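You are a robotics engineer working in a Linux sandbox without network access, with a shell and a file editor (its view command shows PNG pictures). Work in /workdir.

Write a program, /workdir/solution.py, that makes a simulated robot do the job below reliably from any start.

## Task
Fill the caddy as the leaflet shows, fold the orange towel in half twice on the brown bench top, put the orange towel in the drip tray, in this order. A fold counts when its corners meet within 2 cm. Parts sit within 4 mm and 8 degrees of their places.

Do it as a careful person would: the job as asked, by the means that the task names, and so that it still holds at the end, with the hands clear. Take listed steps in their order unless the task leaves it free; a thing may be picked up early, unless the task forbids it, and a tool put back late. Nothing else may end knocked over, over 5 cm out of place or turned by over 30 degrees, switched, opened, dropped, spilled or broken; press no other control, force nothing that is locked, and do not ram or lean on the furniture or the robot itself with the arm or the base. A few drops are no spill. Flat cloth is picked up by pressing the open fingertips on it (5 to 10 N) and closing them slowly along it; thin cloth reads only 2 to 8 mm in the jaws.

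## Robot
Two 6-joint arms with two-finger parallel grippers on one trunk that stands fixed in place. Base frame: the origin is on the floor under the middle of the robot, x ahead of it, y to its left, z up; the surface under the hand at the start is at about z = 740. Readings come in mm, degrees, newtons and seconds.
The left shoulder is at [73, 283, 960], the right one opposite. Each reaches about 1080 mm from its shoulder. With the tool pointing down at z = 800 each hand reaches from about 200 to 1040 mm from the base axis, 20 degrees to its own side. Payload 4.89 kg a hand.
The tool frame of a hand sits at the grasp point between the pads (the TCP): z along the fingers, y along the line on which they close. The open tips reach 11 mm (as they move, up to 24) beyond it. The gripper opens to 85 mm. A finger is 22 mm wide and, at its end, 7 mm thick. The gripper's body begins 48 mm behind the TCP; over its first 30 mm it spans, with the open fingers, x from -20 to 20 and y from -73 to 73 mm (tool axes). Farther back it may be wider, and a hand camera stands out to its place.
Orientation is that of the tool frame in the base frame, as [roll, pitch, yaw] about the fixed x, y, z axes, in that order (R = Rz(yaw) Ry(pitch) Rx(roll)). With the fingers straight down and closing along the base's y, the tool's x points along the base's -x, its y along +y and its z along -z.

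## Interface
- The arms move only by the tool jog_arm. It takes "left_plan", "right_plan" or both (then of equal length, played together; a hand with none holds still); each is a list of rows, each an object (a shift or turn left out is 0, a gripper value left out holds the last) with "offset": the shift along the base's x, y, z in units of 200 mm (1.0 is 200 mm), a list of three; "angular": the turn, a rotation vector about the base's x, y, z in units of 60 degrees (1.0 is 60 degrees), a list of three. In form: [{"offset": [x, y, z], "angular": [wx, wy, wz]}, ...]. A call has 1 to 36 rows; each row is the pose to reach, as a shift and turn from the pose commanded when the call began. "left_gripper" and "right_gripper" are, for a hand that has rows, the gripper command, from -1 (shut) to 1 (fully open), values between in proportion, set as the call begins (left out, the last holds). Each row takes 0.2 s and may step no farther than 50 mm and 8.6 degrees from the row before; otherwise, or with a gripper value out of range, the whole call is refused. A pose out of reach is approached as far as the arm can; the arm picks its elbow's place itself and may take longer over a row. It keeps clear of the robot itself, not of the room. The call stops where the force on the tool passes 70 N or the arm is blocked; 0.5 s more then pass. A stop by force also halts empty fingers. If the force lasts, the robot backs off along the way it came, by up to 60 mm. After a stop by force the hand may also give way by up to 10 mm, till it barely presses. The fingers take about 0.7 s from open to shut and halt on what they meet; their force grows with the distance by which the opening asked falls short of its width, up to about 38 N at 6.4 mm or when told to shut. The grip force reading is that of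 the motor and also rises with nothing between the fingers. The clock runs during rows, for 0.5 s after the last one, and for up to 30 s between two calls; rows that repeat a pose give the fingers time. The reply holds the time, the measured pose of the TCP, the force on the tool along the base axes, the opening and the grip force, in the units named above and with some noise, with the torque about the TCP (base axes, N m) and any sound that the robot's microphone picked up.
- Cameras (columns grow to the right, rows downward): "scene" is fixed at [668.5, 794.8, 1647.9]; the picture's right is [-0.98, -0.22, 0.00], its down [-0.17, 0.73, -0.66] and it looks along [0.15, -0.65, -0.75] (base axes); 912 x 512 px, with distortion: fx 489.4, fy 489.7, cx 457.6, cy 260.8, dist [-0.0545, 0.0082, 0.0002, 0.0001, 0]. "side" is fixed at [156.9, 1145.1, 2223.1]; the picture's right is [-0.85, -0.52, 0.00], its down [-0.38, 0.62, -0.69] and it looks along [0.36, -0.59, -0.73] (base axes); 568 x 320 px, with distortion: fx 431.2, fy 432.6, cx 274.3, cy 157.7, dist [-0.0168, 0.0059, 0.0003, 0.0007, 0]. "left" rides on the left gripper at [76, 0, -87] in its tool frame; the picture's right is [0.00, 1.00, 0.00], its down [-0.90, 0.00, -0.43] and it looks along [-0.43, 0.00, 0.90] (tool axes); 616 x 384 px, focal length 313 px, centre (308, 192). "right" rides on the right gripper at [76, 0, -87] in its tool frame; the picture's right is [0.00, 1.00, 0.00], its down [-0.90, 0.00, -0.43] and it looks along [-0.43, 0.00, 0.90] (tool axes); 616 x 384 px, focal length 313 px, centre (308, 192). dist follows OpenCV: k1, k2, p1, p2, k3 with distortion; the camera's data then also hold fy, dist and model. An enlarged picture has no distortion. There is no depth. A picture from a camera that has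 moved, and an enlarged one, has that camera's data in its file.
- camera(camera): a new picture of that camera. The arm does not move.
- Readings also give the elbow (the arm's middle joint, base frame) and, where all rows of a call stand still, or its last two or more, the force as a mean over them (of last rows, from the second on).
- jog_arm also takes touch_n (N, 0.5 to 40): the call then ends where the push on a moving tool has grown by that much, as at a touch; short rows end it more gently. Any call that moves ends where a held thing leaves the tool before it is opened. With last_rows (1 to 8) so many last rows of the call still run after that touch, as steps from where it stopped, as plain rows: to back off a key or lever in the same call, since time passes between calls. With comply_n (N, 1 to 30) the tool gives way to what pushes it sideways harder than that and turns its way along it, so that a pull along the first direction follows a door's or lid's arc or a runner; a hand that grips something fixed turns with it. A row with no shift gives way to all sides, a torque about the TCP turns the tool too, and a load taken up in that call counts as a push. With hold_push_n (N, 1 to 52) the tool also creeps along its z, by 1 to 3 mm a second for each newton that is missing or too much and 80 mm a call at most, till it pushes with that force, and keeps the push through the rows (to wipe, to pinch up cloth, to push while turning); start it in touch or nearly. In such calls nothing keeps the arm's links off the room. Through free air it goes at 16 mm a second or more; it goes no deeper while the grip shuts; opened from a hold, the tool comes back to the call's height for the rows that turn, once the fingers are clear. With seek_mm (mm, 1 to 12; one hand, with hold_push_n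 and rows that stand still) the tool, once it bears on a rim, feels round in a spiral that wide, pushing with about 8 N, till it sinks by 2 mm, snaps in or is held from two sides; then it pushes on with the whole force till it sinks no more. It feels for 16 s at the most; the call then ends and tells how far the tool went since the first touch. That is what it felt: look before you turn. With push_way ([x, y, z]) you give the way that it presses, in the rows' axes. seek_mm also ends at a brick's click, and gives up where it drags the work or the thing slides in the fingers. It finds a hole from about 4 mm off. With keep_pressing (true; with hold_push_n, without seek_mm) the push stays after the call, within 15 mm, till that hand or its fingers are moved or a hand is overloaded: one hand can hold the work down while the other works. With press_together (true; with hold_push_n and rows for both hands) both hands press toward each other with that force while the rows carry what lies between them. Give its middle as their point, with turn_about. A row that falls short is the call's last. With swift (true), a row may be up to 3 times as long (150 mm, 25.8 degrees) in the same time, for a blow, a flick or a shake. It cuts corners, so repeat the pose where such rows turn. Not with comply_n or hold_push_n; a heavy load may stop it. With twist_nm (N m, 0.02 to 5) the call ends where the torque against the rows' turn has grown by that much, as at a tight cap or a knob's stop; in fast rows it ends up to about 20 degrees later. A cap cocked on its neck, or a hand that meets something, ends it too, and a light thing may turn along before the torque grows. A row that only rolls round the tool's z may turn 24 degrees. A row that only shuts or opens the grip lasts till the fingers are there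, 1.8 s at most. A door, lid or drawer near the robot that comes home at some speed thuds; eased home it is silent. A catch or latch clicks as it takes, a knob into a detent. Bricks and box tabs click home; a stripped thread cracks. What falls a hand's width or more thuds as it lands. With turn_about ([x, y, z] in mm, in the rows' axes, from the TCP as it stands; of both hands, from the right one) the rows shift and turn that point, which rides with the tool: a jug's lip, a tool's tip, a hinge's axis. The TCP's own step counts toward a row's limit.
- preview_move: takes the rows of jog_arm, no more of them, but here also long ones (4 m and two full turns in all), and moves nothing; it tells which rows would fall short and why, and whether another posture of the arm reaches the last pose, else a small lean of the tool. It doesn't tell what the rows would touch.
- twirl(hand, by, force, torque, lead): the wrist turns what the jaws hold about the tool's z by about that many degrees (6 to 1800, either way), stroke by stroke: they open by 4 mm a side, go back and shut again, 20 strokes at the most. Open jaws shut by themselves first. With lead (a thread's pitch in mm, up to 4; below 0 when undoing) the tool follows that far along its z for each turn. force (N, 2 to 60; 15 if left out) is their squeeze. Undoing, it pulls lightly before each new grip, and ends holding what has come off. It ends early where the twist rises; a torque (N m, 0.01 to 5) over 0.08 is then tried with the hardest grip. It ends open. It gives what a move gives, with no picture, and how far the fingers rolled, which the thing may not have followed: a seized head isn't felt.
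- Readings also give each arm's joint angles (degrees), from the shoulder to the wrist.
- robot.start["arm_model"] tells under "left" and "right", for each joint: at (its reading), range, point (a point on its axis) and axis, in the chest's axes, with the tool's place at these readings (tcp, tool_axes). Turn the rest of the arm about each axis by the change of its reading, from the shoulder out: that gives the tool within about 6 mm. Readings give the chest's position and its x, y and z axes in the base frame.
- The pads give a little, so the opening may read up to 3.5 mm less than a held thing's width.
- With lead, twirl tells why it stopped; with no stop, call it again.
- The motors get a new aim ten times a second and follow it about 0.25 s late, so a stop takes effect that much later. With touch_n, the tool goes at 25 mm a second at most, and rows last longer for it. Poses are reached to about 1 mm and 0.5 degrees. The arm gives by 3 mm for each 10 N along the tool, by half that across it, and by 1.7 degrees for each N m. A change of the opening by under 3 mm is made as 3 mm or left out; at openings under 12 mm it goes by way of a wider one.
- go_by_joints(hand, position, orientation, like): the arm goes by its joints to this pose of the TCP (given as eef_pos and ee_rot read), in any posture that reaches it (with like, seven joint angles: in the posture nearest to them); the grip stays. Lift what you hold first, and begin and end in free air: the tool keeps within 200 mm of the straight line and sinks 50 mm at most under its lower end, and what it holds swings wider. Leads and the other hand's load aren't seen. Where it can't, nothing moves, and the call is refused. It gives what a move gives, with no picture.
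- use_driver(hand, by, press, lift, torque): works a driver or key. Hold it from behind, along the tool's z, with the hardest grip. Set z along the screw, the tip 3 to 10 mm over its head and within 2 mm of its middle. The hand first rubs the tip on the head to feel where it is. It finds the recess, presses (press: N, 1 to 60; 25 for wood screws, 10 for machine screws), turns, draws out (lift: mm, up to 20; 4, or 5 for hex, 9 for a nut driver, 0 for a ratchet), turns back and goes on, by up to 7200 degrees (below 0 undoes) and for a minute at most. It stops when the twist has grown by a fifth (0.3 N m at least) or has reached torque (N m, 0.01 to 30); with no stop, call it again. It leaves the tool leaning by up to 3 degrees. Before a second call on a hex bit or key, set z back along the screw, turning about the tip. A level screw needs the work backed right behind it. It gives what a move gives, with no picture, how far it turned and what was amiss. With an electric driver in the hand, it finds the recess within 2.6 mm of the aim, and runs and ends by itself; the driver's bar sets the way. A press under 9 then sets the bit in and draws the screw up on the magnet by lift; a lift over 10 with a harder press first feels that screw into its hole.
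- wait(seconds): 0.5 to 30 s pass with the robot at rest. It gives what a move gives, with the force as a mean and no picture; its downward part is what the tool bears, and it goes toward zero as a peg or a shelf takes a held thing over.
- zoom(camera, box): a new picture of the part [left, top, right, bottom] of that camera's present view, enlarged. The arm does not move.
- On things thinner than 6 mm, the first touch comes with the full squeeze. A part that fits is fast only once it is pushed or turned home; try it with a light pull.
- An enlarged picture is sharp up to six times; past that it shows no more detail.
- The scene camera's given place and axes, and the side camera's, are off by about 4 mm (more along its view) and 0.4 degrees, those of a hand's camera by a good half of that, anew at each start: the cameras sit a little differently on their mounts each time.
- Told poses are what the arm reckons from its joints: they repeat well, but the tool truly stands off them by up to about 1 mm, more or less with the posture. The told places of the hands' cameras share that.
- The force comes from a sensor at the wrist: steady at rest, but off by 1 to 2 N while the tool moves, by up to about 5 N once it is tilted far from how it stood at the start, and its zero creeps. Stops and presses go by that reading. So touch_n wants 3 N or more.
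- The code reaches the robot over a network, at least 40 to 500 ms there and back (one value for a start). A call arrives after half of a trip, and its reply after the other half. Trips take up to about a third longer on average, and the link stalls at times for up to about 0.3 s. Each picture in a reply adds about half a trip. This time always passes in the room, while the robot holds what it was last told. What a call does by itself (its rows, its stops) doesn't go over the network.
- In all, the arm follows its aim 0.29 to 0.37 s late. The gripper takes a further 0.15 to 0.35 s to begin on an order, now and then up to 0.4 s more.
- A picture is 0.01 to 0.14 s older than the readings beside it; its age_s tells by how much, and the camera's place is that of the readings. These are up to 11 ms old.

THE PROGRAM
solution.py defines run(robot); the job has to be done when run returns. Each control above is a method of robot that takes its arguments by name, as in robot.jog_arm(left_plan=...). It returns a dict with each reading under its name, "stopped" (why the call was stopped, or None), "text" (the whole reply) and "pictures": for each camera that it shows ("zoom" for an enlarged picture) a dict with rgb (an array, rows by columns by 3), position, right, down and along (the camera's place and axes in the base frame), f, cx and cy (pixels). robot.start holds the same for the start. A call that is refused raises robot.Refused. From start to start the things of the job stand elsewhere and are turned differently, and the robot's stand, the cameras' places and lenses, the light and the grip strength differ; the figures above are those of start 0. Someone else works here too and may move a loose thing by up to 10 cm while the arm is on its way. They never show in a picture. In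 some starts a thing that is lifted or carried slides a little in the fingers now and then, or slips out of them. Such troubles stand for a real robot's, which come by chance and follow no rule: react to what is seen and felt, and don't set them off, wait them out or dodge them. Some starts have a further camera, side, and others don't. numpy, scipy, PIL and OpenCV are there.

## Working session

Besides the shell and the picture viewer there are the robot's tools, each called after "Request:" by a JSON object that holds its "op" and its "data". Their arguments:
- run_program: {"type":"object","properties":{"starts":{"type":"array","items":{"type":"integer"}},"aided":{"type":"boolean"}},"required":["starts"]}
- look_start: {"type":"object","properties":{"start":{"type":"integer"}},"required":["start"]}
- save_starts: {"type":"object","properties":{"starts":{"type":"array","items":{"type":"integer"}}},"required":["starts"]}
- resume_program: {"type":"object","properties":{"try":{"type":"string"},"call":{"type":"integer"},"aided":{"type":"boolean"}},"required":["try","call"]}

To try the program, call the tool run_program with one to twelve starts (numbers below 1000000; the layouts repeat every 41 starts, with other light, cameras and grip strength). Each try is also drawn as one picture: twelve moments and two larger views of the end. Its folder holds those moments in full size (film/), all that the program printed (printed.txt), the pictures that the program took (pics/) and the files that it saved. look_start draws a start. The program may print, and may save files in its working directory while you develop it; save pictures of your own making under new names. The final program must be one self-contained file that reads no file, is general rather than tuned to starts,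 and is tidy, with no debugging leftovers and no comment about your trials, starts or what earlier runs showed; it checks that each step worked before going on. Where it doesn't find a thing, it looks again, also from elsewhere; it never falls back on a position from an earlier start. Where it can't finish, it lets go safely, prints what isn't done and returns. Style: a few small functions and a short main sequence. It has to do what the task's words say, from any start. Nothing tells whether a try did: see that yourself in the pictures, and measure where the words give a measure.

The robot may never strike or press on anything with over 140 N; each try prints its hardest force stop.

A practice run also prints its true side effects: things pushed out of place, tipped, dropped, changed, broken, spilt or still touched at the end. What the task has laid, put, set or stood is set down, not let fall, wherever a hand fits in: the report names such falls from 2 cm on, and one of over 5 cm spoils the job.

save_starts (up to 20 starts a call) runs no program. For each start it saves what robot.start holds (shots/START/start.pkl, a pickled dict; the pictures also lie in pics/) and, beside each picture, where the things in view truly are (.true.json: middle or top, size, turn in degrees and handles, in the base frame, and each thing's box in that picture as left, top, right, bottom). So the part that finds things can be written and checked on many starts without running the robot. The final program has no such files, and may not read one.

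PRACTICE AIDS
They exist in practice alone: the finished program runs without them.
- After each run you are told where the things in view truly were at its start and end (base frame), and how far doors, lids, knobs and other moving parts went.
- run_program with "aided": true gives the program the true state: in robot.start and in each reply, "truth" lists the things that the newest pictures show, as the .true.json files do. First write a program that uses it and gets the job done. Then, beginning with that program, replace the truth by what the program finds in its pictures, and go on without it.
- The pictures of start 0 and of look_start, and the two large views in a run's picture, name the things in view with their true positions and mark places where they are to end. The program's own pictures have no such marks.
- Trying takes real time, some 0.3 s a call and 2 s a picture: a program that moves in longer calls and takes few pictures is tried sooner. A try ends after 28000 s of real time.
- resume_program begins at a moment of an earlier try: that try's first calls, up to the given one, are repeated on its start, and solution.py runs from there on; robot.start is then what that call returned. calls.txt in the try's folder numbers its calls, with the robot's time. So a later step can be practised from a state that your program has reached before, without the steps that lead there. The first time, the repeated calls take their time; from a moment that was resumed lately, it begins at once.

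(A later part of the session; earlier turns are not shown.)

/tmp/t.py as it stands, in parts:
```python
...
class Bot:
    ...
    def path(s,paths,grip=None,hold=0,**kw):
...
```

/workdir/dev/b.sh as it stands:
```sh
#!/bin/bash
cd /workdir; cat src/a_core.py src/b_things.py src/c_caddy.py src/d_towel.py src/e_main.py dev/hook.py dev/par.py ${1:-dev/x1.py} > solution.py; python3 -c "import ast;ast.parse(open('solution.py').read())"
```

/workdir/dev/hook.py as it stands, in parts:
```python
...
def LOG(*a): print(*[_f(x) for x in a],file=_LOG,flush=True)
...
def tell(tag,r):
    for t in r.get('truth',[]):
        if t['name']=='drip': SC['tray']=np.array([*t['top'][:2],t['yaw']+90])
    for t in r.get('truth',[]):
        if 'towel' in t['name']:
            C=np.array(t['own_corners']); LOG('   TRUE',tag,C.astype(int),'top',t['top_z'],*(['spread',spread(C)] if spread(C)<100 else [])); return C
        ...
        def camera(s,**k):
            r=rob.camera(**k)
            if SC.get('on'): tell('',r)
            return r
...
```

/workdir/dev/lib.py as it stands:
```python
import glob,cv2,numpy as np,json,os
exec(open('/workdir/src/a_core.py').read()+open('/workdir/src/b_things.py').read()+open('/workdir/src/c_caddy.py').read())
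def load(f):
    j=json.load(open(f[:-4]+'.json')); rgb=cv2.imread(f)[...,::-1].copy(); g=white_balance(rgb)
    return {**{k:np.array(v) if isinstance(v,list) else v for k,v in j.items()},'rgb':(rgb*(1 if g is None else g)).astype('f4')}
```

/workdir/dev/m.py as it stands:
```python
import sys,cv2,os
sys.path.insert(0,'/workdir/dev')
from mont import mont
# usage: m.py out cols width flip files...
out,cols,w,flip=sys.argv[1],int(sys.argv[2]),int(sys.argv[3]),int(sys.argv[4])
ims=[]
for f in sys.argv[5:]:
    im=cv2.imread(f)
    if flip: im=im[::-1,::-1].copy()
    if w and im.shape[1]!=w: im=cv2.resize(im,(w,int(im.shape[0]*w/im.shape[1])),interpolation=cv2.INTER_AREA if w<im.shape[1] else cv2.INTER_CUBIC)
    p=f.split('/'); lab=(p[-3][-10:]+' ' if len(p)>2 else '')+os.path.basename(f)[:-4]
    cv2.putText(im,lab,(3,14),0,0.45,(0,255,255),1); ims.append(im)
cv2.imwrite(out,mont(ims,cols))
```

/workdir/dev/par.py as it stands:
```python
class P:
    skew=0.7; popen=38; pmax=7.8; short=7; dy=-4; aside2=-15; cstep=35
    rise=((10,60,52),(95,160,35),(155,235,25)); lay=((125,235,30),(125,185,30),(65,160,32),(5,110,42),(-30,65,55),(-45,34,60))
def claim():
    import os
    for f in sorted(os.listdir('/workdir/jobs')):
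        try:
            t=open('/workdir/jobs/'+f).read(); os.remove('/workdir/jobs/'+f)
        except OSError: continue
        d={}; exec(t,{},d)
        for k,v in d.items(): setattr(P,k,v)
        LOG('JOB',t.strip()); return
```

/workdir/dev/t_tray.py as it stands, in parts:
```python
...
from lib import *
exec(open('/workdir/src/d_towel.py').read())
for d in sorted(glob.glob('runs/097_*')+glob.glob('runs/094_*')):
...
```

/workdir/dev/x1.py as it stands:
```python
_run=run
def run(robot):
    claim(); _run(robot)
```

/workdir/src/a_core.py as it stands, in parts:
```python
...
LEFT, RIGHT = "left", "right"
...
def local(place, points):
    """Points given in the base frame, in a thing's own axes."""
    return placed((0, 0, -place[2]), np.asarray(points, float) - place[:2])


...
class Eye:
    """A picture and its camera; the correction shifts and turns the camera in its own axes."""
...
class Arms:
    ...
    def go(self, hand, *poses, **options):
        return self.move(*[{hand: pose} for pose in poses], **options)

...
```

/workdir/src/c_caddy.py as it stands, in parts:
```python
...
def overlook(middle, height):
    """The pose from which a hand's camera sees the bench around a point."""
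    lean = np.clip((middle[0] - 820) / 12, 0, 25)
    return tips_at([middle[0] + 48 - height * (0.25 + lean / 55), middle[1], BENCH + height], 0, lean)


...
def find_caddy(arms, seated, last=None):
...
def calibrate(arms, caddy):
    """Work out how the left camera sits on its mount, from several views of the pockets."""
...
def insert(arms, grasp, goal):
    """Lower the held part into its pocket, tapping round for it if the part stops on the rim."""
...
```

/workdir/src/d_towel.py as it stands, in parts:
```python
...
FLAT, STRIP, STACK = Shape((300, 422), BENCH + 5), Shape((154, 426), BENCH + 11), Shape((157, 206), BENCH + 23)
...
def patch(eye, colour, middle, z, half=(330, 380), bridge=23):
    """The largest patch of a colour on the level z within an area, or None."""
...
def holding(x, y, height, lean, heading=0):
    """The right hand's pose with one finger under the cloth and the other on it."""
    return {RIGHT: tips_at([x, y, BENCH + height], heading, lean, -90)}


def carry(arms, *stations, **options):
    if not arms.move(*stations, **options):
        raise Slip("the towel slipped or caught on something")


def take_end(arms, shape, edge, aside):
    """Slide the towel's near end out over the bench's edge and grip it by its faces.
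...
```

Request:
{"op": "run_program", "data": {"starts": [135,136,137,138,139,140,141,142,143,144,145,146], "aided": true}}

```text
start 135: the program ran to its end; ended at 210 s after 93 calls; force stops 0; side effects: none; picture: runs/098_start135/film.png
truly, at the start (base frame, mm): mains filter middle [935.0, 248.0, 767.0], turned -50.0 degrees; grease tub middle [850.0, 507.0, 759.0], turned -89.0 degrees; blanking cap middle [845.0, 281.0, 750.0], turned -83.0 degrees; door catch middle [937.0, 321.0, 754.0], turned -82.0 degrees; sealed bearing middle [843.0, 349.0, 747.0], turned -67.0 degrees; thermostat middle [1050.0, 487.0, 755.0], turned -91.0 degrees; tape reel middle [989.0, 395.0, 748.0], turned -101.0 degrees; motor brush middle [840.0, 449.0, 754.0], turned -99.0 degrees; orange towel middle [805.0, -15.0, 744.0], its own corners [[671.0, -225.0, 743.0], [944.0, -225.0, 743.0], [953.0, 192.0, 743.0], [657.0, 194.0, 744.0]], 99% lying open; brown bench top top [960.0, 0.0, 740.0], turned -90.0 degrees; drip top [898.0, -391.0, 744.0], turned -77.0 degrees; spares caddy middle [710.0, 370.0, 748.0], turned -90.0 degrees
truly, at the end (base frame, mm): mains filter middle [935.0, 248.0, 767.0], turned -50.0 degrees; grease tub middle [850.0, 507.0, 759.0], turned -89.0 degrees; blanking cap middle [845.0, 281.0, 750.0], turned -83.0 degrees; door catch middle [937.0, 321.0, 754.0], turned -82.0 degrees; sealed bearing middle [843.0, 349.0, 747.0], turned -67.0 degrees; thermostat middle [1050.0, 487.0, 755.0], turned -91.0 degrees; tape reel middle [989.0, 395.0, 748.0], turned -101.0 degrees; motor brush middle [840.0, 449.0, 754.0], turned -99.0 degrees; orange towel middle [927.0, -391.0, 756.0], its own corners [[841.0, -477.0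, 747.0], [830.0, -463.0, 753.0], [834.0, -470.0, 759.0], [846.0, -476.0, 766.0]], 26% lying open; brown bench top top [960.0, 0.0, 740.0], turned -90.0 degrees; drip top [898.0, -391.0, 744.0], turned -77.0 degrees; spares caddy middle [710.0, 370.0, 748.0], turned -90.0 degrees; drip tray middle [898.0, -391.0, 752.0], turned -77.0 degrees
The caddy is filled and the folded towel lies in the tray.

start 136: the program ran to its end; ended at 220 s after 101 calls; force stops 0; side effects: none; picture: runs/098_start136/film.png
truly, at the start (base frame, mm): mains filter middle [913.0, 262.0, 767.0], turned -87.0 degrees; grease tub middle [871.0, 525.0, 759.0], turned -106.0 degrees; blanking cap middle [848.0, 233.0, 750.0], turned -74.0 degrees; door catch middle [902.0, 346.0, 754.0], turned -75.0 degrees; sealed bearing middle [841.0, 348.0, 747.0], turned -82.0 degrees; thermostat middle [955.0, 501.0, 755.0], turned -69.0 degrees; tape reel middle [971.0, 369.0, 748.0], turned -74.0 degrees; motor brush middle [867.0, 439.0, 754.0], turned -102.0 degrees; orange towel middle [805.0, -15.0, 744.0], its own corners [[671.0, -225.0, 743.0], [944.0, -225.0, 743.0], [953.0, 192.0, 743.0], [657.0, 194.0, 744.0]], 99% lying open; brown bench top top [960.0, 0.0, 740.0], turned -90.0 degrees; drip top [783.0, -401.0, 744.0], turned -78.0 degrees; spares caddy middle [710.0, 370.0, 748.0], turned -90.0 degrees; drip tray middle [783.0, -401.0, 752.0], turned -78.0 degrees
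truly, at the end (base frame, mm): mains filter middle [913.0, 262.0, 767.0], turned -87.0 degrees; grease tub middle [871.0, 525.0, 759.0], turned -106.0 degrees; blanking cap middle [848.0, 233.0, 750.0], turned -74.0 degrees; door catch middle [902.0, 346.0, 754.0], turned -75.0 degrees; sealed bearing middle [841.0, 348.0, 747.0], turned -82.0 degrees; thermostat middle [955.0, 501.0, 755.0], turned -69.0 degrees; tape reel middle [971.0, 369.0, 748.0], turned -74.0 degrees; motor brush middle [867.0, 439.0, 754.0], turned -102.0 degrees; orange towel middle [811.0, -400.0, 756.0], its own corners [[724.0, -484.0, 747.0], [717.0, -479.0, 752.0], [718.0, -481.0, 759.0], [731.0, -485.0, 765.0]], 26% lying open; brown bench top top [960.0, 0.0, 740.0], turned -90.0 degrees; drip top [783.0, -401.0, 744.0], turned -78.0 degrees; drip tray middle [783.0, -401.0, 752.0], turned -78.0 degrees; spares caddy middle [710.0, 370.0, 748.0], turned -90.0 degrees
The caddy is filled and the folded towel lies in the tray.

start 137: the program ran to its end; ended at 199 s after 93 calls; force stops 0; side effects: none; picture: runs/098_start137/film.png
truly, at the start (base frame, mm): mains filter middle [890.0, 215.0, 767.0], turned -82.0 degrees; grease tub middle [844.0, 528.0, 759.0], turned -60.0 degrees; blanking cap middle [839.0, 258.0, 750.0], turned -81.0 degrees; door catch middle [953.0, 302.0, 754.0], turned -105.0 degrees; sealed bearing middle [858.0, 339.0, 747.0], turned -76.0 degrees; thermostat middle [952.0, 507.0, 755.0], turned -103.0 degrees; tape reel middle [953.0, 375.0, 748.0], turned -84.0 degrees; motor brush middle [866.0, 419.0, 754.0], turned -95.0 degrees; orange towel middle [805.0, -15.0, 744.0], its own corners [[671.0, -225.0, 743.0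], [944.0, -225.0, 743.0], [953.0, 192.0, 743.0], [657.0, 194.0, 744.0]], 99% lying open; brown bench top top [960.0, 0.0, 740.0], turned -90.0 degrees; drip top [767.0, -427.0, 744.0], turned -96.0 degrees; spares caddy middle [710.0, 370.0, 748.0], turned -90.0 degrees; drip tray middle [767.0, -427.0, 752.0], turned -96.0 degrees
truly, at the end (base frame, mm): mains filter middle [890.0, 215.0, 767.0], turned -82.0 degrees; grease tub middle [844.0, 528.0, 759.0], turned -60.0 degrees; blanking cap middle [839.0, 258.0, 750.0], turned -81.0 degrees; door catch middle [953.0, 302.0, 754.0], turned -105.0 degrees; sealed bearing middle [858.0, 339.0, 747.0], turned -76.0 degrees; thermostat middle [952.0, 507.0, 755.0], turned -103.0 degrees; tape reel middle [953.0, 375.0, 748.0], turned -84.0 degrees; motor brush middle [866.0, 419.0, 754.0], turned -95.0 degrees; orange towel middle [797.0, -435.0, 756.0], its own corners [[689.0, -490.0, 747.0], [687.0, -485.0, 753.0], [685.0, -485.0, 759.0], [696.0, -495.0, 765.0]], 26% lying open; brown bench top top [960.0, 0.0, 740.0], turned -90.0 degrees; drip top [767.0, -427.0, 744.0], turned -96.0 degrees; drip tray middle [767.0, -427.0, 752.0], turned -96.0 degrees; spares caddy middle [710.0, 370.0, 748.0], turned -90.0 degrees
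The caddy is filled and the folded towel lies in the tray.

start 138: the program ran to its end; ended at 222 s after 93 calls; force stops 0; side effects: none; picture: runs/098_start138/film.png
truly, at the start (base frame, mm): mains filter middle [941.0, 231.0, 767.0], turned -53.0 degrees; grease tub middle [838.0, 500.0, 759.0], turned -89.0 degrees; blanking cap middle [883.0, 237.0, 750.0], turned -111.0 degrees; door catch middle [966.0, 304.0, 754.0], turned -93.0 degrees; sealed bearing middle [848.0, 343.0, 747.0], turned -90.0 degrees; thermostat middle [905.0, 526.0, 755.0], turned -102.0 degrees; tape reel middle [938.0, 416.0, 748.0], turned -87.0 degrees; motor brush middle [900.0, 328.0, 754.0], turned -79.0 degrees; orange towel middle [805.0, -15.0, 744.0], its own corners [[671.0, -225.0, 743.0], [944.0, -225.0, 743.0], [953.0, 192.0, 743.0], [657.0, 194.0, 744.0]], 99% lying open; brown bench top top [960.0, 0.0, 740.0], turned -90.0 degrees; drip top [814.0, -416.0, 744.0], turned -88.0 degrees; spares caddy middle [710.0, 370.0, 748.0], turned -90.0 degrees; drip tray middle [814.0, -416.0, 752.0], turned -88.0 degrees
truly, at the end (base frame, mm): mains filter middle [941.0, 231.0, 767.0], turned -53.0 degrees; grease tub middle [838.0, 500.0, 759.0], turned -89.0 degrees; blanking cap middle [883.0, 237.0, 750.0], turned -111.0 degrees; door catch middle [966.0, 304.0, 754.0], turned -93.0 degrees; sealed bearing middle [848.0, 343.0, 747.0], turned -90.0 degrees; thermostat middle [905.0, 526.0, 755.0], turned -102.0 degrees; tape reel middle [938.0, 416.0, 748.0], turned -87.0 degrees; motor brush middle [900.0, 328.0, 754.0], turned -79.0 degrees; orange towel middle [844.0, -425.0, 756.0], its own corners [[746.0, -494.0, 747.0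], [740.0, -488.0, 752.0], [738.0, -488.0, 759.0], [751.0, -495.0, 766.0]], 26% lying open; brown bench top top [960.0, 0.0, 740.0], turned -90.0 degrees; drip top [814.0, -416.0, 744.0], turned -88.0 degrees; drip tray middle [814.0, -416.0, 752.0], turned -88.0 degrees; spares caddy middle [710.0, 370.0, 748.0], turned -90.0 degrees
The caddy is filled and the folded towel lies in the tray.

start 139: the program ran to its end; ended at 234 s after 93 calls; force stops 0; side effects: none; picture: runs/098_start139/film.png
truly, at the start (base frame, mm): mains filter middle [899.0, 216.0, 767.0], turned -72.0 degrees; grease tub middle [847.0, 492.0, 759.0], turned -71.0 degrees; blanking cap middle [876.0, 280.0, 750.0], turned -80.0 degrees; door catch middle [1008.0, 267.0, 754.0], turned -76.0 degrees; sealed bearing middle [852.0, 347.0, 747.0], turned -70.0 degrees; thermostat middle [1008.0, 364.0, 755.0], turned -81.0 degrees; tape reel middle [916.0, 422.0, 748.0], turned -90.0 degrees; motor brush middle [952.0, 325.0, 754.0], turned -100.0 degrees; orange towel middle [805.0, -15.0, 744.0], its own corners [[671.0, -225.0, 743.0], [944.0, -225.0, 743.0], [953.0, 192.0, 743.0], [657.0, 194.0, 744.0]], 99% lying open; brown bench top top [960.0, 0.0, 740.0], turned -90.0 degrees; drip top [824.0, -403.0, 744.0], turned -107.0 degrees; spares caddy middle [710.0, 370.0, 748.0], turned -90.0 degrees
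truly, at the end (base frame, mm): mains filter middle [899.0, 216.0, 767.0], turned -72.0 degrees; grease tub middle [847.0, 492.0, 759.0], turned -71.0 degrees; blanking cap middle [876.0, 280.0, 750.0], turned -80.0 degrees; door catch middle [1008.0, 267.0, 754.0], turned -76.0 degrees; sealed bearing middle [852.0, 347.0, 747.0], turned -70.0 degrees; thermostat middle [1008.0, 364.0, 755.0], turned -81.0 degrees; tape reel middle [916.0, 422.0, 748.0], turned -90.0 degrees; motor brush middle [952.0, 325.0, 754.0], turned -100.0 degrees; orange towel middle [847.0, -418.0, 756.0], its own corners [[729.0, -453.0, 748.0], [726.0, -428.0, 752.0], [727.0, -440.0, 759.0], [734.0, -452.0, 765.0]], 27% lying open; brown bench top top [960.0, 0.0, 740.0], turned -90.0 degrees; drip top [824.0, -403.0, 744.0], turned -107.0 degrees; drip tray middle [824.0, -403.0, 752.0], turned -107.0 degrees; spares caddy middle [710.0, 370.0, 748.0], turned -90.0 degrees
The caddy is filled and the folded towel lies in the tray.

start 140: the program ran to its end; ended at 230 s after 118 calls; force stops 0; side effects: none; picture: runs/098_start140/film.png
truly, at the start (base frame, mm): mains filter middle [932.0, 265.0, 767.0], turned -84.0 degrees; grease tub middle [851.0, 493.0, 759.0], turned -88.0 degrees; blanking cap middle [912.0, 220.0, 750.0], turned -85.0 degrees; door catch middle [933.0, 329.0, 754.0], turned -82.0 degrees; sealed bearing middle [864.0, 337.0, 747.0], turned -74.0 degrees; thermostat middle [935.0, 511.0, 755.0], turned -74.0 degrees; tape reel middle [966.0, 438.0, 748.0], turned -88.0 degrees; motor brush middle [851.0, 422.0, 754.0], turned -77.0 degrees; orange towel middle [805.0, -15.0, 744.0], its own corners [[671.0, -225.0, 743.0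], [944.0, -225.0, 743.0], [953.0, 192.0, 743.0], [657.0, 194.0, 744.0]], 99% lying open; brown bench top top [960.0, 0.0, 740.0], turned -90.0 degrees; drip top [878.0, -381.0, 744.0], turned -102.0 degrees; spares caddy middle [710.0, 370.0, 748.0], turned -90.0 degrees
truly, at the end (base frame, mm): mains filter middle [932.0, 265.0, 767.0], turned -84.0 degrees; grease tub middle [851.0, 493.0, 759.0], turned -88.0 degrees; blanking cap middle [912.0, 220.0, 750.0], turned -85.0 degrees; door catch middle [933.0, 329.0, 754.0], turned -82.0 degrees; sealed bearing middle [864.0, 337.0, 747.0], turned -74.0 degrees; thermostat middle [935.0, 511.0, 755.0], turned -74.0 degrees; tape reel middle [966.0, 438.0, 748.0], turned -88.0 degrees; motor brush middle [851.0, 422.0, 754.0], turned -77.0 degrees; orange towel middle [899.0, -399.0, 756.0], its own corners [[784.0, -440.0, 747.0], [780.0, -436.0, 752.0], [781.0, -433.0, 759.0], [794.0, -443.0, 766.0]], 26% lying open; brown bench top top [960.0, 0.0, 740.0], turned -90.0 degrees; drip top [878.0, -381.0, 744.0], turned -102.0 degrees; spares caddy middle [710.0, 370.0, 748.0], turned -90.0 degrees; drip tray middle [878.0, -381.0, 752.0], turned -102.0 degrees
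The caddy is filled and the folded towel lies in the tray.

start 141: the program ran to its end; ended at 207 s after 102 calls; force stops 0; side effects: none; picture: runs/098_start141/film.png
truly, at the start (base frame, mm): mains filter middle [909.0, 273.0, 767.0], turned -85.0 degrees; grease tub middle [831.0, 536.0, 759.0], turned -78.0 degrees; blanking cap middle [838.0, 269.0, 750.0], turned -85.0 degrees; door catch middle [948.0, 334.0, 754.0], turned -80.0 degrees; sealed bearing middle [860.0, 351.0, 747.0], turned -78.0 degrees; thermostat middle [935.0, 534.0, 755.0], turned -96.0 degrees; tape reel middle [922.0, 461.0, 748.0], turned -75.0 degrees; motor brush middle [821.0, 430.0, 754.0], turned -106.0 degrees; orange towel middle [805.0, -15.0, 744.0], its own corners [[671.0, -225.0, 743.0], [944.0, -225.0, 743.0], [953.0, 192.0, 743.0], [657.0, 194.0, 744.0]], 99% lying open; brown bench top top [960.0, 0.0, 740.0], turned -90.0 degrees; drip top [883.0, -408.0, 744.0], turned -120.0 degrees; spares caddy middle [710.0, 370.0, 748.0], turned -90.0 degrees; drip tray middle [883.0, -408.0, 752.0], turned -120.0 degrees
truly, at the end (base frame, mm): mains filter middle [909.0, 273.0, 767.0], turned -85.0 degrees; grease tub middle [831.0, 536.0, 759.0], turned -78.0 degrees; blanking cap middle [838.0, 269.0, 750.0], turned -85.0 degrees; door catch middle [948.0, 334.0, 754.0], turned -80.0 degrees; sealed bearing middle [860.0, 351.0, 747.0], turned -78.0 degrees; thermostat middle [935.0, 534.0, 755.0], turned -96.0 degrees; tape reel middle [922.0, 461.0, 748.0], turned -75.0 degrees; motor brush middle [821.0, 430.0, 754.0], turned -106.0 degrees; orange towel middle [898.0, -425.0, 756.0], its own corners [[777.0, -433.0, 747.0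], [777.0, -426.0, 753.0], [777.0, -425.0, 759.0], [781.0, -437.0, 765.0]], 26% lying open; brown bench top top [960.0, 0.0, 740.0], turned -90.0 degrees; drip top [883.0, -408.0, 744.0], turned -120.0 degrees; spares caddy middle [710.0, 370.0, 748.0], turned -90.0 degrees; drip tray middle [883.0, -408.0, 752.0], turned -120.0 degrees
The caddy is filled and the folded towel lies in the tray.

start 142: the program ran to its end; ended at 197 s after 93 calls; force stops 0; side effects: none; picture: runs/098_start142/film.png
truly, at the start (base frame, mm): mains filter middle [904.0, 271.0, 767.0], turned -67.0 degrees; grease tub middle [849.0, 491.0, 759.0], turned -65.0 degrees; blanking cap middle [952.0, 268.0, 750.0], turned -100.0 degrees; door catch middle [922.0, 333.0, 754.0], turned -74.0 degrees; sealed bearing middle [850.0, 346.0, 747.0], turned -96.0 degrees; thermostat middle [943.0, 485.0, 755.0], turned -90.0 degrees; tape reel middle [939.0, 405.0, 748.0], turned -87.0 degrees; motor brush middle [839.0, 418.0, 754.0], turned -83.0 degrees; orange towel middle [805.0, -15.0, 744.0], its own corners [[671.0, -225.0, 743.0], [944.0, -225.0, 743.0], [953.0, 192.0, 743.0], [657.0, 194.0, 744.0]], 99% lying open; brown bench top top [960.0, 0.0, 740.0], turned -90.0 degrees; drip top [808.0, -418.0, 744.0], turned -73.0 degrees; spares caddy middle [710.0, 370.0, 748.0], turned -90.0 degrees
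truly, at the end (base frame, mm): mains filter middle [904.0, 271.0, 767.0], turned -67.0 degrees; grease tub middle [849.0, 491.0, 759.0], turned -65.0 degrees; blanking cap middle [952.0, 268.0, 750.0], turned -100.0 degrees; door catch middle [922.0, 333.0, 754.0], turned -74.0 degrees; sealed bearing middle [850.0, 346.0, 747.0], turned -96.0 degrees; thermostat middle [943.0, 485.0, 755.0], turned -90.0 degrees; tape reel middle [939.0, 405.0, 748.0], turned -87.0 degrees; motor brush middle [839.0, 418.0, 754.0], turned -83.0 degrees; orange towel middle [837.0, -417.0, 756.0], its own corners [[762.0, -514.0, 747.0], [754.0, -503.0, 753.0], [755.0, -509.0, 759.0], [769.0, -512.0, 766.0]], 26% lying open; brown bench top top [960.0, 0.0, 740.0], turned -90.0 degrees; drip top [808.0, -418.0, 744.0], turned -73.0 degrees; drip tray middle [808.0, -418.0, 752.0], turned -73.0 degrees; spares caddy middle [710.0, 370.0, 748.0], turned -90.0 degrees
The caddy is filled and the folded towel lies in the tray.

start 143: the program ran to its end; ended at 202 s after 93 calls; force stops 0; side effects: none; picture: runs/098_start143/film.png
truly, at the start (base frame, mm): mains filter middle [875.0, 219.0, 767.0], turned -44.0 degrees; grease tub middle [846.0, 518.0, 759.0], turned -74.0 degrees; blanking cap middle [885.0, 269.0, 750.0], turned -81.0 degrees; door catch middle [941.0, 274.0, 754.0], turned -72.0 degrees; sealed bearing middle [846.0, 332.0, 747.0], turned -87.0 degrees; thermostat middle [936.0, 503.0, 755.0], turned -74.0 degrees; tape reel middle [920.0, 413.0, 748.0], turned -90.0 degrees; motor brush middle [816.0, 400.0, 754.0], turned -90.0 degrees; orange towel middle [805.0, -15.0, 744.0], its own corners [[671.0, -225.0, 743.0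], [944.0, -225.0, 743.0], [953.0, 192.0, 743.0], [657.0, 194.0, 744.0]], 99% lying open; brown bench top top [960.0, 0.0, 740.0], turned -90.0 degrees; drip top [838.0, -379.0, 744.0], turned -91.0 degrees; spares caddy middle [710.0, 370.0, 748.0], turned -90.0 degrees; drip tray middle [838.0, -379.0, 752.0], turned -91.0 degrees
truly, at the end (base frame, mm): mains filter middle [875.0, 219.0, 767.0], turned -44.0 degrees; grease tub middle [846.0, 518.0, 759.0], turned -74.0 degrees; blanking cap middle [885.0, 269.0, 750.0], turned -81.0 degrees; door catch middle [941.0, 274.0, 754.0], turned -72.0 degrees; sealed bearing middle [846.0, 332.0, 747.0], turned -87.0 degrees; thermostat middle [936.0, 503.0, 755.0], turned -74.0 degrees; tape reel middle [920.0, 413.0, 748.0], turned -90.0 degrees; motor brush middle [816.0, 400.0, 754.0], turned -90.0 degrees; orange towel middle [868.0, -387.0, 756.0], its own corners [[765.0, -451.0, 747.0], [762.0, -448.0, 752.0], [759.0, -445.0, 759.0], [776.0, -454.0, 766.0]], 26% lying open; brown bench top top [960.0, 0.0, 740.0], turned -90.0 degrees; drip top [838.0, -379.0, 744.0], turned -91.0 degrees; drip tray middle [838.0, -379.0, 752.0], turned -91.0 degrees; spares caddy middle [710.0, 370.0, 748.0], turned -90.0 degrees
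The caddy is filled and the folded towel lies in the tray.

start 144: the program ran to its end; ended at 206 s after 105 calls; force stops 0; side effects: none; picture: runs/098_start144/film.png
truly, at the start (base frame, mm): mains filter middle [919.0, 216.0, 767.0], turned -102.0 degrees; grease tub middle [863.0, 539.0, 759.0], turned -61.0 degrees; blanking cap middle [871.0, 221.0, 750.0], turned -71.0 degrees; door catch middle [978.0, 343.0, 754.0], turned -52.0 degrees; sealed bearing middle [834.0, 335.0, 747.0], turned -101.0 degrees; thermostat middle [1020.0, 512.0, 755.0], turned -104.0 degrees; tape reel middle [967.0, 425.0, 748.0], turned -90.0 degrees; motor brush middle [862.0, 428.0, 754.0], turned -62.0 degrees; orange towel middle [805.0, -15.0, 744.0], its own corners [[671.0, -225.0, 743.0], [944.0, -225.0, 743.0], [953.0, 192.0, 743.0], [657.0, 194.0, 744.0]], 99% lying open; brown bench top top [960.0, 0.0, 740.0], turned -90.0 degrees; drip top [847.0, -397.0, 744.0], turned -98.0 degrees; spares caddy middle [710.0, 370.0, 748.0], turned -90.0 degrees
truly, at the end (base frame, mm): mains filter middle [919.0, 216.0, 767.0], turned -102.0 degrees; grease tub middle [863.0, 539.0, 759.0], turned -61.0 degrees; blanking cap middle [871.0, 221.0, 750.0], turned -71.0 degrees; door catch middle [978.0, 343.0, 754.0], turned -52.0 degrees; sealed bearing middle [834.0, 335.0, 747.0], turned -101.0 degrees; thermostat middle [1020.0, 512.0, 755.0], turned -104.0 degrees; tape reel middle [967.0, 425.0, 748.0], turned -90.0 degrees; motor brush middle [862.0, 428.0, 754.0], turned -62.0 degrees; orange towel middle [874.0, -410.0, 756.0], its own corners [[762.0, -457.0, 747.0], [759.0, -454.0, 752.0], [757.0, -453.0, 759.0], [771.0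, -463.0, 765.0]], 26% lying open; brown bench top top [960.0, 0.0, 740.0], turned -90.0 degrees; drip top [847.0, -397.0, 744.0], turned -98.0 degrees; drip tray middle [847.0, -397.0, 752.0], turned -98.0 degrees; spares caddy middle [710.0, 370.0, 748.0], turned -90.0 degrees
The caddy is filled and the folded towel lies in the tray.

start 145: the program ran to its end; ended at 240 s after 97 calls; force stops 0; side effects: none; picture: runs/098_start145/film.png
truly, at the start (base frame, mm): mains filter middle [979.0, 143.0, 767.0], turned -90.0 degrees; grease tub middle [839.0, 520.0, 759.0], turned -53.0 degrees; blanking cap middle [962.0, 228.0, 750.0], turned -89.0 degrees; door catch middle [958.0, 291.0, 754.0], turned -56.0 degrees; sealed bearing middle [870.0, 342.0, 747.0], turned -74.0 degrees; thermostat middle [966.0, 537.0, 755.0], turned -93.0 degrees; tape reel middle [927.0, 458.0, 748.0], turned -58.0 degrees; motor brush middle [947.0, 369.0, 754.0], turned -66.0 degrees; orange towel middle [805.0, -15.0, 744.0], its own corners [[671.0, -225.0, 743.0], [944.0, -225.0, 743.0], [953.0, 192.0, 743.0], [657.0, 194.0, 744.0]], 99% lying open; brown bench top top [960.0, 0.0, 740.0], turned -90.0 degrees; drip top [788.0, -433.0, 744.0], turned -107.0 degrees; spares caddy middle [710.0, 370.0, 748.0], turned -90.0 degrees
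truly, at the end (base frame, mm): mains filter middle [979.0, 143.0, 767.0], turned -90.0 degrees; grease tub middle [839.0, 520.0, 759.0], turned -53.0 degrees; blanking cap middle [962.0, 228.0, 750.0], turned -89.0 degrees; door catch middle [958.0, 291.0, 754.0], turned -56.0 degrees; sealed bearing middle [870.0, 342.0, 747.0], turned -74.0 degrees; thermostat middle [966.0, 537.0, 755.0], turned -93.0 degrees; tape reel middle [927.0, 458.0, 748.0], turned -58.0 degrees; motor brush middle [947.0, 369.0, 754.0], turned -66.0 degrees; orange towel middle [811.0, -447.0, 757.0], its own corners [[695.0, -484.0, 747.0], [693.0, -475.0, 753.0], [693.0, -475.0, 759.0], [701.0, -484.0, 765.0]], 26% lying open; brown bench top top [960.0, 0.0, 740.0], turned -90.0 degrees; drip top [788.0, -433.0, 744.0], turned -107.0 degrees; drip tray middle [788.0, -433.0, 752.0], turned -107.0 degrees; spares caddy middle [710.0, 370.0, 748.0], turned -90.0 degrees
The caddy is filled and the folded towel lies in the tray.

start 146: the program ran to its end; ended at 235 s after 107 calls; force stops 0; side effects: none; picture: runs/098_start146/film.png
truly, at the start (base frame, mm): mains filter middle [917.0, 239.0, 767.0], turned -43.0 degrees; grease tub middle [860.0, 520.0, 759.0], turned -83.0 degrees; blanking cap middle [850.0, 223.0, 750.0], turned -42.0 degrees; door catch middle [958.0, 332.0, 754.0], turned -74.0 degrees; sealed bearing middle [862.0, 358.0, 747.0], turned -90.0 degrees; thermostat middle [1009.0, 515.0, 755.0], turned -85.0 degrees; tape reel middle [965.0, 408.0, 748.0], turned -77.0 degrees; motor brush middle [824.0, 428.0, 754.0], turned -96.0 degrees; orange towel middle [805.0, -15.0, 744.0], its own corners [[671.0, -225.0, 743.0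], [944.0, -225.0, 743.0], [953.0, 192.0, 743.0], [657.0, 194.0, 744.0]], 99% lying open; brown bench top top [960.0, 0.0, 740.0], turned -90.0 degrees; drip top [829.0, -430.0, 744.0], turned -104.0 degrees; spares caddy middle [710.0, 370.0, 748.0], turned -90.0 degrees
truly, at the end (base frame, mm): mains filter middle [917.0, 239.0, 767.0], turned -43.0 degrees; grease tub middle [860.0, 520.0, 759.0], turned -83.0 degrees; blanking cap middle [850.0, 223.0, 750.0], turned -42.0 degrees; door catch middle [958.0, 332.0, 754.0], turned -74.0 degrees; sealed bearing middle [862.0, 358.0, 747.0], turned -90.0 degrees; thermostat middle [1009.0, 515.0, 755.0], turned -85.0 degrees; tape reel middle [965.0, 408.0, 748.0], turned -77.0 degrees; motor brush middle [824.0, 428.0, 754.0], turned -96.0 degrees; orange towel middle [856.0, -439.0, 756.0], its own corners [[742.0, -481.0, 747.0], [737.0, -472.0, 753.0], [737.0, -470.0, 759.0], [748.0, -481.0, 766.0]], 26% lying open; brown bench top top [960.0, 0.0, 740.0], turned -90.0 degrees; drip top [829.0, -430.0, 744.0], turned -104.0 degrees; drip tray middle [829.0, -430.0, 752.0], turned -104.0 degrees; spares caddy middle [710.0, 370.0, 748.0], turned -90.0 degrees
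The caddy is filled and the folded towel lies in the tray.
```

```bash
cd /workdir && python3 dev/ts.py 098 | cut -c1-260
```

```text
098_start135 skew=0.1 g4.5/4.5 F1 0,-1 0,0 e g4.8 | F2 -7,15 -8,9 -9,2 (17) e e g8.7 | TR -8,16 -5,8 5,0 (21) top776
098_start136 skew=0.7 g4.3/4.3 F1 -1,0 -3,-1 e g5.3 | F2 -2,6 -10,8 -7,2 (13) e e g9.1 | TR -6,6 -5,4 7,-2 (15) top775
098_start137 skew=0.1 g4.5/3.8 F1 -1,-2 -3,-1 e g5.1 | F2 -1,4 -8,6 -4,0 (10) e e g9.6 | TR -2,5 -4,5 7,-4 (15) top774
098_start138 skew=0.7 g3.8/5.2 F1 0,0 -3,-1 e g5.2 | F2 -2,6 -12,9 -7,2 (15) e e g9.1 | TR -6,6 -8,6 5,-1 (15) top776
098_start139 skew=0.7 g4.5/4.5 F1 -1,0 -3,0 e g5.1 | F2 -8,21 -6,11 -5,3 (22) e e g9.6 | TR -10,23 -6,12 4,2 (25) top775
098_start140 skew=0.1 g3.8/4.8 F1 1,-2 0,-1 e g5.8 | F2 -1,3 -9,7 0,0 (11) e e e g9.9 | TR -5,3 -4,6 10,-1 (16) top775
098_start141 skew=0.7 g4.0/4.0 F1 0,0 -2,-1 e g5.3 | F2 -2,8 -9,11 -7,3 (14) e e e g9.3 | TR -3,6 -4,7 5,-1 (13) top776
098_start142 skew=0.1 g4.4/4.4 F1 -2,-1 -1,0 e g5.6 | F2 -2,11 -10,6 -5,1 (12) e e g10.0 | TR -4,13 -5,7 7,0 (17) top779
098_start143 skew=0.1 g4.4/3.9 F1 2,-3 -3,-3 e g5.3 | F2 -1,2 -10,5 0,-2 (12) e e g9.2 | TR -3,3 -6,6 11,-3 (19) top773
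098_start144 skew=0.7 g4.3/4.3 F1 1,-1 -2,-2 e g5.7 | F2 -2,3 -12,6 -5,1 (13) e e g9.7 | TR -3,3 -6,3 10,-5 (17) top774
098_start145 skew=0.1 g4.4/3.9 F1 -1,-2 -2,-2 e g5.3 | F2 -1,7 -10,9 -4,3 (13) e e g9.7 | TR -5,8 -5,8 6,2 (12) top779
098_start146 skew=0.7 g4.1/4.3 F1 -1,1 -2,0 e g5.2 | F2 -3,6 -9,9 -8,4 (13) e e g9.3 | TR -7,7 -8,9 6,1 (16) top780
```

```bash
cd /workdir && cat > dev/tc.py <<'E'
import sys,glob,re,numpy as np,os
os.chdir('/workdir')
def C(l): return np.array([float(x) for x in re.findall(r'-?\d+',l[l.index('[['):l.index(']]')])]).reshape(4,3)
def f(v): return '%3d,%3d'%tuple(np.round(v[:2]))
for N in sys.argv[1:]:
  for d in sorted(glob.glob(f'runs/{N}_*'),key=lambda d:int(d.split('start')[1])):
    L=open(d+'/log.txt').read().split('\n'); out=[]
    def nxt(i,k='TRUE'):
        for l in L[i:]:
            if k in l: return l
    for i,l in enumerate(L):
        if l.startswith('@turned'): c=C(nxt(i)); out.append('T '+f(c[1]-c[0])+' '+f(c[2]-c[3])+' y%d'%c[0,1])
        if l.startswith('lower'): c=C(L[i-1]); out.append('L '+f(c[1]-c[0])+' c0 %d,%d,%d z1 %d'%(*c[0],c[1,2])+' '+l[6:])
        if l.startswith('@fold2'): c=C(nxt(i)); out.append('F2 '+f(c[1]-c[0])+' '+f(c[2]-c[3]))
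    print(d[5:],*out)
E
python3 dev/tc.py 094 098
```

```text
094_start14 T   0,  1  -1,  3 y-137 L  -2,  3 c0 627,-126,743 z1 749 [625 -51 0.00] F2  -2,  3  -4,  4
094_start15 T  -9, -4  -7, -2 y-132 L   4,  4 c0 620,-143,743 z1 749 [617 -67 1.3] F2   4,  4 -13,  2
094_start16 T  -3, -3  -3,  3 y-134 L  -1,  2 c0 620,-132,743 z1 749 [617 -55 0.00] F2   0,  2 -10,  7
094_start17 T   0,  0  -1,  3 y-140 L  -2,  4 c0 628,-134,743 z1 749 [626 -57 0.00] F2  -1,  4 -11,  7
094_start18 T   0, -1   0,  3 y-140 L  -4,  6 c0 622,-137,743 z1 749 [618 -59 0.00] F2  -4,  6  -2,  5
094_start19 T  -1,  1  -1,  3 y-137 L  -3,  9 c0 623,-144,743 z1 749 [617 -63 1.8] F2  -2,  9  -5,  9
094_start20 T  -7, -3  -5,  4 y-132 L   1,  0 c0 613,-132,743 z1 749 [610 -57 0.78] F2   1, -1  -9,  7
094_start21 T  -1,  0  -1,  4 y-137 L  -2,  6 c0 618,-139,743 z1 749 [614 -58 1.3] F2  -2,  5  -5,  7
094_start22 T   1,  2  -1,  4 y-144 L  -2,  5 c0 628,-128,743 z1 749 [626 -49 0.00] F2  -3,  5  -3,  8
094_start23 T   0,  1  -1,  4 y-141 L  -2,  4 c0 629,-132,743 z1 749 [628 -54 0.00] F2  -2,  4  -8,  7
098_start135 T  -1,  0   0,  1 y-136 L  -7, 15 c0 618,-139,743 z1 749 [610 -60 1.1] F2  -7, 15   1,  7
098_start136 T  -1,  1  -2,  4 y-136 L  -1,  6 c0 624,-128,743 z1 749 [622 -50 0.00] F2  -2,  6  -3,  6
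098_start137 T  -2,  1  -2,  4 y-137 L  -1,  4 c0 626,-125,743 z1 749 [626 -47 0.00] F2  -1,  4  -4,  6
098_start138 T  -1,  1  -1,  4 y-137 L  -2,  6 c0 625,-132,743 z1 749 [621 -53 0.69] F2  -2,  6  -5,  7
098_start139 T   0,  1   0,  3 y-141 L  -8, 21 c0 620,-142,743 z1 748 [617 -62 1.4] F2  -8, 21  -1,  8
098_start140 T  -3, -1  -2,  1 y-138 L  -1,  3 c0 623,-135,743 z1 749 [620 -57 0.00] F2  -1,  3  -9,  7
098_start141 T   0, -1  -1,  3 y-139 L  -2,  8 c0 623,-131,743 z1 749 [622 -50 0.00] F2  -2,  8  -2,  8
098_start142 T   0,  2  -1,  2 y-139 L  -3, 12 c0 623,-146,743 z1 749 [618 -68 1.5] F2  -2, 11  -5,  5
098_start143 T  -4, -2  -2,  5 y-134 L  -1,  3 c0 625,-130,743 z1 749 [624 -54 0.00] F2  -1,  2 -10,  7
098_start144 T  -1, -1  -2,  4 y-139 L  -1,  3 c0 624,-126,743 z1 749 [623 -50 0.00] F2  -2,  3  -7,  5
098_start145 T  -1,  1  -1,  3 y-139 L  -2,  7 c0 624,-139,743 z1 749 [621 -59 0.00] F2  -1,  7  -6,  6
098_start146 T   1,  1   0,  3 y-135 L  -3,  6 c0 625,-140,743 z1 749 [622 -60 0.00] F2  -3,  6  -1,  5
```

```bash
cd /workdir && grep -A30 "@smooth" runs/098_start139/log.txt | cut -c1-190 | head -34; ls runs/098_start139/pics | grep png | tr '\n' ' '
```

```text
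@smooth
   TRUE  [[634 -222 743] [933 -228 743] [942 190 743] [644 195 744]] top 745
towel FLAT [[637 -225] [935 -226] [942 194] [643 195]] [791 -15.2 -0.80] [303 424] 0.97
grip 4.5 4.5
@fold1
   TRUE  [[600 -218 749] [601 -218 743] [605 199 743] [602 199 750]] top 760
towel STRIP [[602 -219] [748 -223] [750 197] [600 199]] [671 -13.0 -0.29] [155 425] 0.92
@turned
   TRUE  [[973 -141 749] [973 -140 743] [563 -123 738] [563 -126 745]] top 752
towel STRIP [[570 -125] [976 -139] [980 14.4] [571 22]] [774 -59 -1.3] [411 158] 0.95
   TRUE  [[973 -141 749] [973 -140 743] [563 -123 738] [563 -126 745]] top 752
end [567 -51 -1.5]
grip 5.1
   TRUE  [[620 -142 743] [612 -121 748] [888 -115 938] [904 -125 941]] top 942
lower [617 -62 1.4]
@fold2
   TRUE  [[620 -142 743] [612 -121 747] [614 -131 754] [615 -139 760]] top 776 spread 22
towel STACK [[615 -139] [807 -141] [803 25] [610 16.8]] [708 -61 0.84] [196 169] 0.91
   TRUE  [[620 -142 743] [612 -121 747] [614 -131 754] [615 -139 760]] top 776 spread 22
tray [825 -405 -16.8] [-0.76 2.4 -0.20]
   TRUE  [[620 -142 743] [612 -121 747] [614 -131 754] [615 -139 760]] top 776 spread 22
towel STACK [[615 -139] [807 -141] [804 24] [611 16.8]] [708 -61 0.87] [197 169] 0.91
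   TRUE  [[620 -142 743] [612 -121 747] [614 -131 754] [615 -139 760]] top 776 spread 22
end [615 -62 1.4]
   TRUE  [[568 -138 739] [562 -116 742] [563 -127 751] [564 -136 757]] top 776 spread 23
end [567 -58 0.00]
grip 9.6
   TRUE  [[891 -495 983] [914 -490 995] [920 -505 1000] [926 -513 1004]] top 1004 spread 39
  follow [829 -408 -16.3] [299 254] 0.97
followed [0.00 0.00 0.00]
@laid
000_left.png 000_right.png 000_scene.png 000_side.png 002_left.png 005_left.png 007_left.png 010_left.png 013_left.png 018_zoom.png 021_zoom.png 033_zoom.png 050_zoom.png 064_zoom.png 067_zoom.png 076_zoom.png 085_zoom.png 088_right.png 091_zoom.png 094_zoom.png 104_zoom.png 112_zoom.png 120_right.png 
```

```bash
cd /workdir && cat > dev/t_low.py <<'E'
import sys,re; sys.path.insert(0,'dev')
from lib import *
exec(open('/workdir/src/d_towel.py').read())
def C(l): return np.array([float(x) for x in re.findall(r'-?\d+',l[l.index('[['):l.index(']]')])]).reshape(4,3)
R=[]
for d in sorted(sum([glob.glob(f'runs/{n}_*') for n in sys.argv[1:]],[])):
    L=open(d+'/log.txt').read().split('\n'); P_=sorted(glob.glob(d+'/pics/*.png'))
    for i,l in enumerate(L):
        if l.startswith('lower'):
            k=sum('TRUE' in x for x in L[i:]); f=P_[-1-k]; c=C(L[i-1]); e=Eye(load(f))
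            t=patch(e,orange,(564,-60),STRIP.top,(193,250))
            if t is None: continue
            own=local(t.place,t.corners)
            R.append((c[1,1]-c[0,1],c[1,0]-c[0,0],own[3,1]-own[0,1],own[2,1]-own[1,1],t.size[1],own[3,0]-own[0,0],t.place[2],f))
R.sort()
for r in R[::4]+R[-9:]: print(*[f'{x:6.1f}' for x in r[:-1]],r[-1][5:])
A=np.array([r[:-1] for r in R]); print(np.corrcoef(A.T)[0].round(2)); p=np.polyfit(A[:,0],A[:,2],1); print(p,(A[:,2]-np.polyval(p,A[:,0])).std())
open('/tmp/low.txt','w').write(' '.join(r[-1] for r in R[-3:]+R[20:23]))
E
python3 dev/t_low.py 094 095 096 097 098; python3 dev/m.py v/a.png 3 520 0 $(cat /tmp/low.txt)
```

```text
   0.0    1.0  148.5  150.0  153.1    0.3    0.9 094_start20/pics/075_zoom.png
   1.0    0.0  151.5  151.9  153.5   -0.1    2.2 097_start134/pics/122_zoom.png
   2.0    1.0  148.0  148.0  150.0    1.0    0.0 097_start132/pics/132_zoom.png
   3.0   -1.0  149.0  150.0  152.0    0.0    0.0 098_start140/pics/092_zoom.png
   3.0   -1.0  151.0  149.0  152.0    1.0    0.0 098_start143/pics/075_zoom.png
   4.0   -2.0  147.0  147.0  148.0   -2.0    0.0 096_start83/pics/075_zoom.png
   4.0   -1.0  149.0  148.0  150.2    0.3    0.7 096_start84/pics/075_zoom.png
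   4.0    0.0  149.0  148.0  152.0   -2.0    0.0 095_start14/pics/244_zoom.png
   5.0   -2.0  147.0  147.0  148.0    0.0    0.0 094_start22/pics/083_zoom.png
   5.0   -1.0  147.0  146.0  148.0    0.0    0.0 095_start19/pics/238_zoom.png
   6.0   -4.0  149.0  148.0  152.0   -2.0    0.0 094_start18/pics/076_zoom.png
   6.0   -1.0  146.0  145.0  147.0    1.0    0.0 098_start136/pics/082_zoom.png
   8.0   -5.0  148.0  147.0  149.0    2.0    0.0 095_start23/pics/252_zoom.png
   9.0   -3.0  145.9  145.2  147.4   -0.3    1.5 094_start19/pics/075_zoom.png
   7.0   -2.0  146.0  145.2  147.2   -0.1    1.0 098_start145/pics/081_zoom.png
   8.0   -5.0  148.0  147.0  149.0    2.0    0.0 095_start23/pics/252_zoom.png
   8.0   -2.0  145.8  145.7  147.6   -0.3    1.7 095_start21/pics/246_zoom.png
   8.0   -2.0  148.0  147.0  148.0    1.0    0.0 098_start141/pics/074_zoom.png
   9.0   -3.0  145.9  145.4  147.7    1.0    2.1 095_start22/pics/242_zoom.png
   9.0   -3.0  145.9  145.2  147.4   -0.3    1.5 094_start19/pics/075_zoom.png
  12.0   -3.0  146.6  145.8  148.4   -0.1    1.8 098_start142/pics/074_zoom.png
  15.0   -7.0  148.0  147.0  151.0    0.5    0.0 098_start135/pics/075_zoom.png
  21.0   -8.0  148.0  146.0  152.0   -0.5    0.0 098_start139/pics/076_zoom.png
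[ 1.   -0.76 -0.35 -0.5  -0.33  0.09  0.  ]
[ -0.19735127 149.03202412] 1.8064907119149853
```

View /workdir/v/a.png

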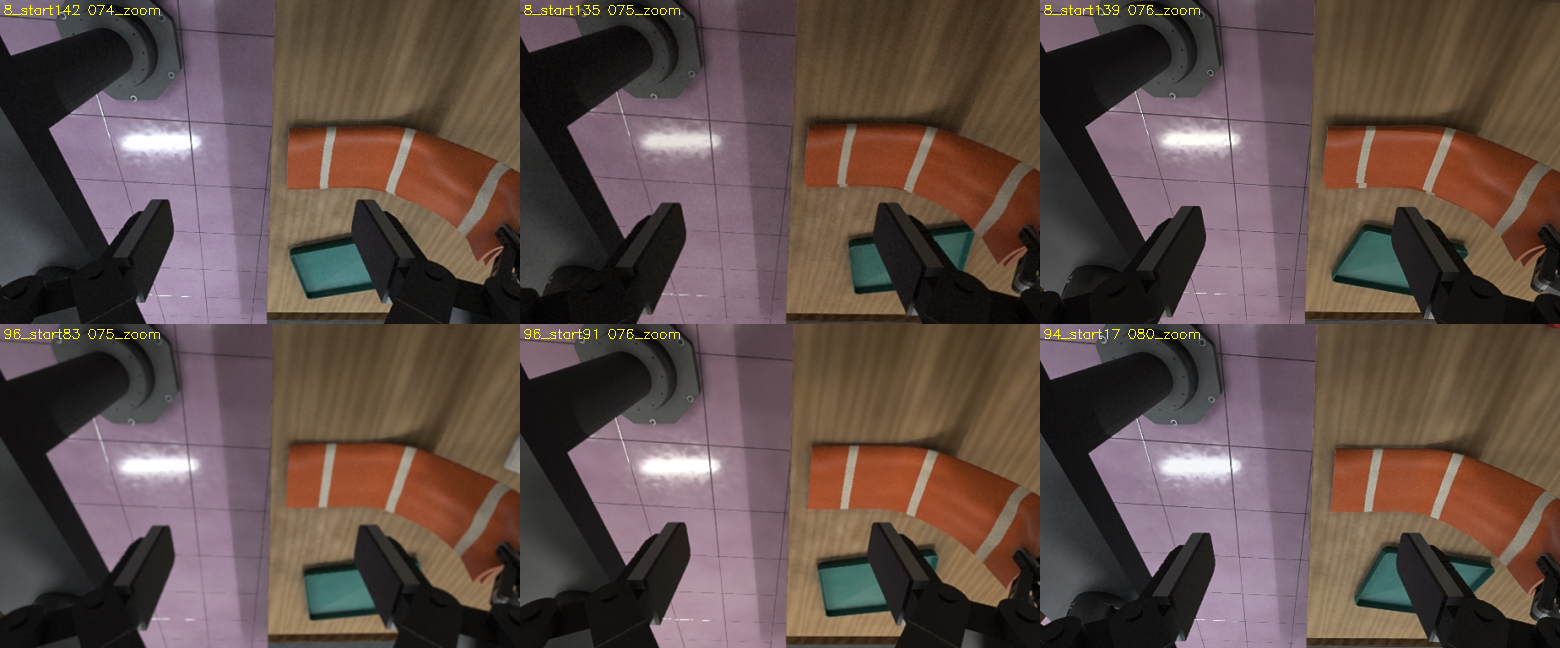

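```bash
cd /workdir && cat > dev/x3.py <<'E'
_run=run
def fill_caddy(arms):
    calibrate(arms,find_caddy(arms,[])); arms.go(LEFT,overlook((710,370),300)); return []
def second_fold(arms, edge):
    import random
    x, y, depth = take_end(arms, STRIP, edge, -5)
    free = STRIP.sides[1] - depth
    rise = (0, 60, 50), (-25, 210, 20), (-45, free + 3, 0)
    carry(arms, *[holding(x + ahead, y, height, lean) for ahead, height, lean in rise], step=25, rest=4)
    V=list(P.variants); random.Random(int(x*1000+y*77777)).shuffle(V)
    for drape,twist,side in V:
        top=min(free-127,free-drape)
        way=[holding(x-45,y+side,free+3,0,twist),holding(x-45,y+side,free+3-drape,0,twist)]
        carry(arms,*way,step=25,rest=3)
        way=[holding(x+15,y+side,free-7-drape,0,twist),holding(x+155,y+side/2,max(top,200),0,twist/3),holding(x+free-81,y,185,8)]
        carry(arms,*way,step=25,rest=2)
        r=arms.robot.camera(camera=LEFT); C=tell('',r)
        LOG('EXP',drape,twist,side,'c1-c0',(C[1]-C[0])[:2].round(),'c0',(C[0]-(x,y,740)).round())
        carry(arms,holding(x+220,y,320,0),holding(x+50,y,free+25,0),holding(x-45,y,free+25,0),holding(x-45,y,free+3,0),step=25,rest=4)
    raise SystemError('done')
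def run(robot):
    claim()
    P.variants=[(70,0,0),(70,0,0),(150,0,0),(150,0,0),(220,0,0),(70,20,0),(70,-20,0),(150,15,0),(150,-15,0),(70,0,25)]
    try: _run(robot)
    except SystemError: pass
E
dev/b.sh dev/x3.py; rm -f jobs/*
```

```text
(no output)
```

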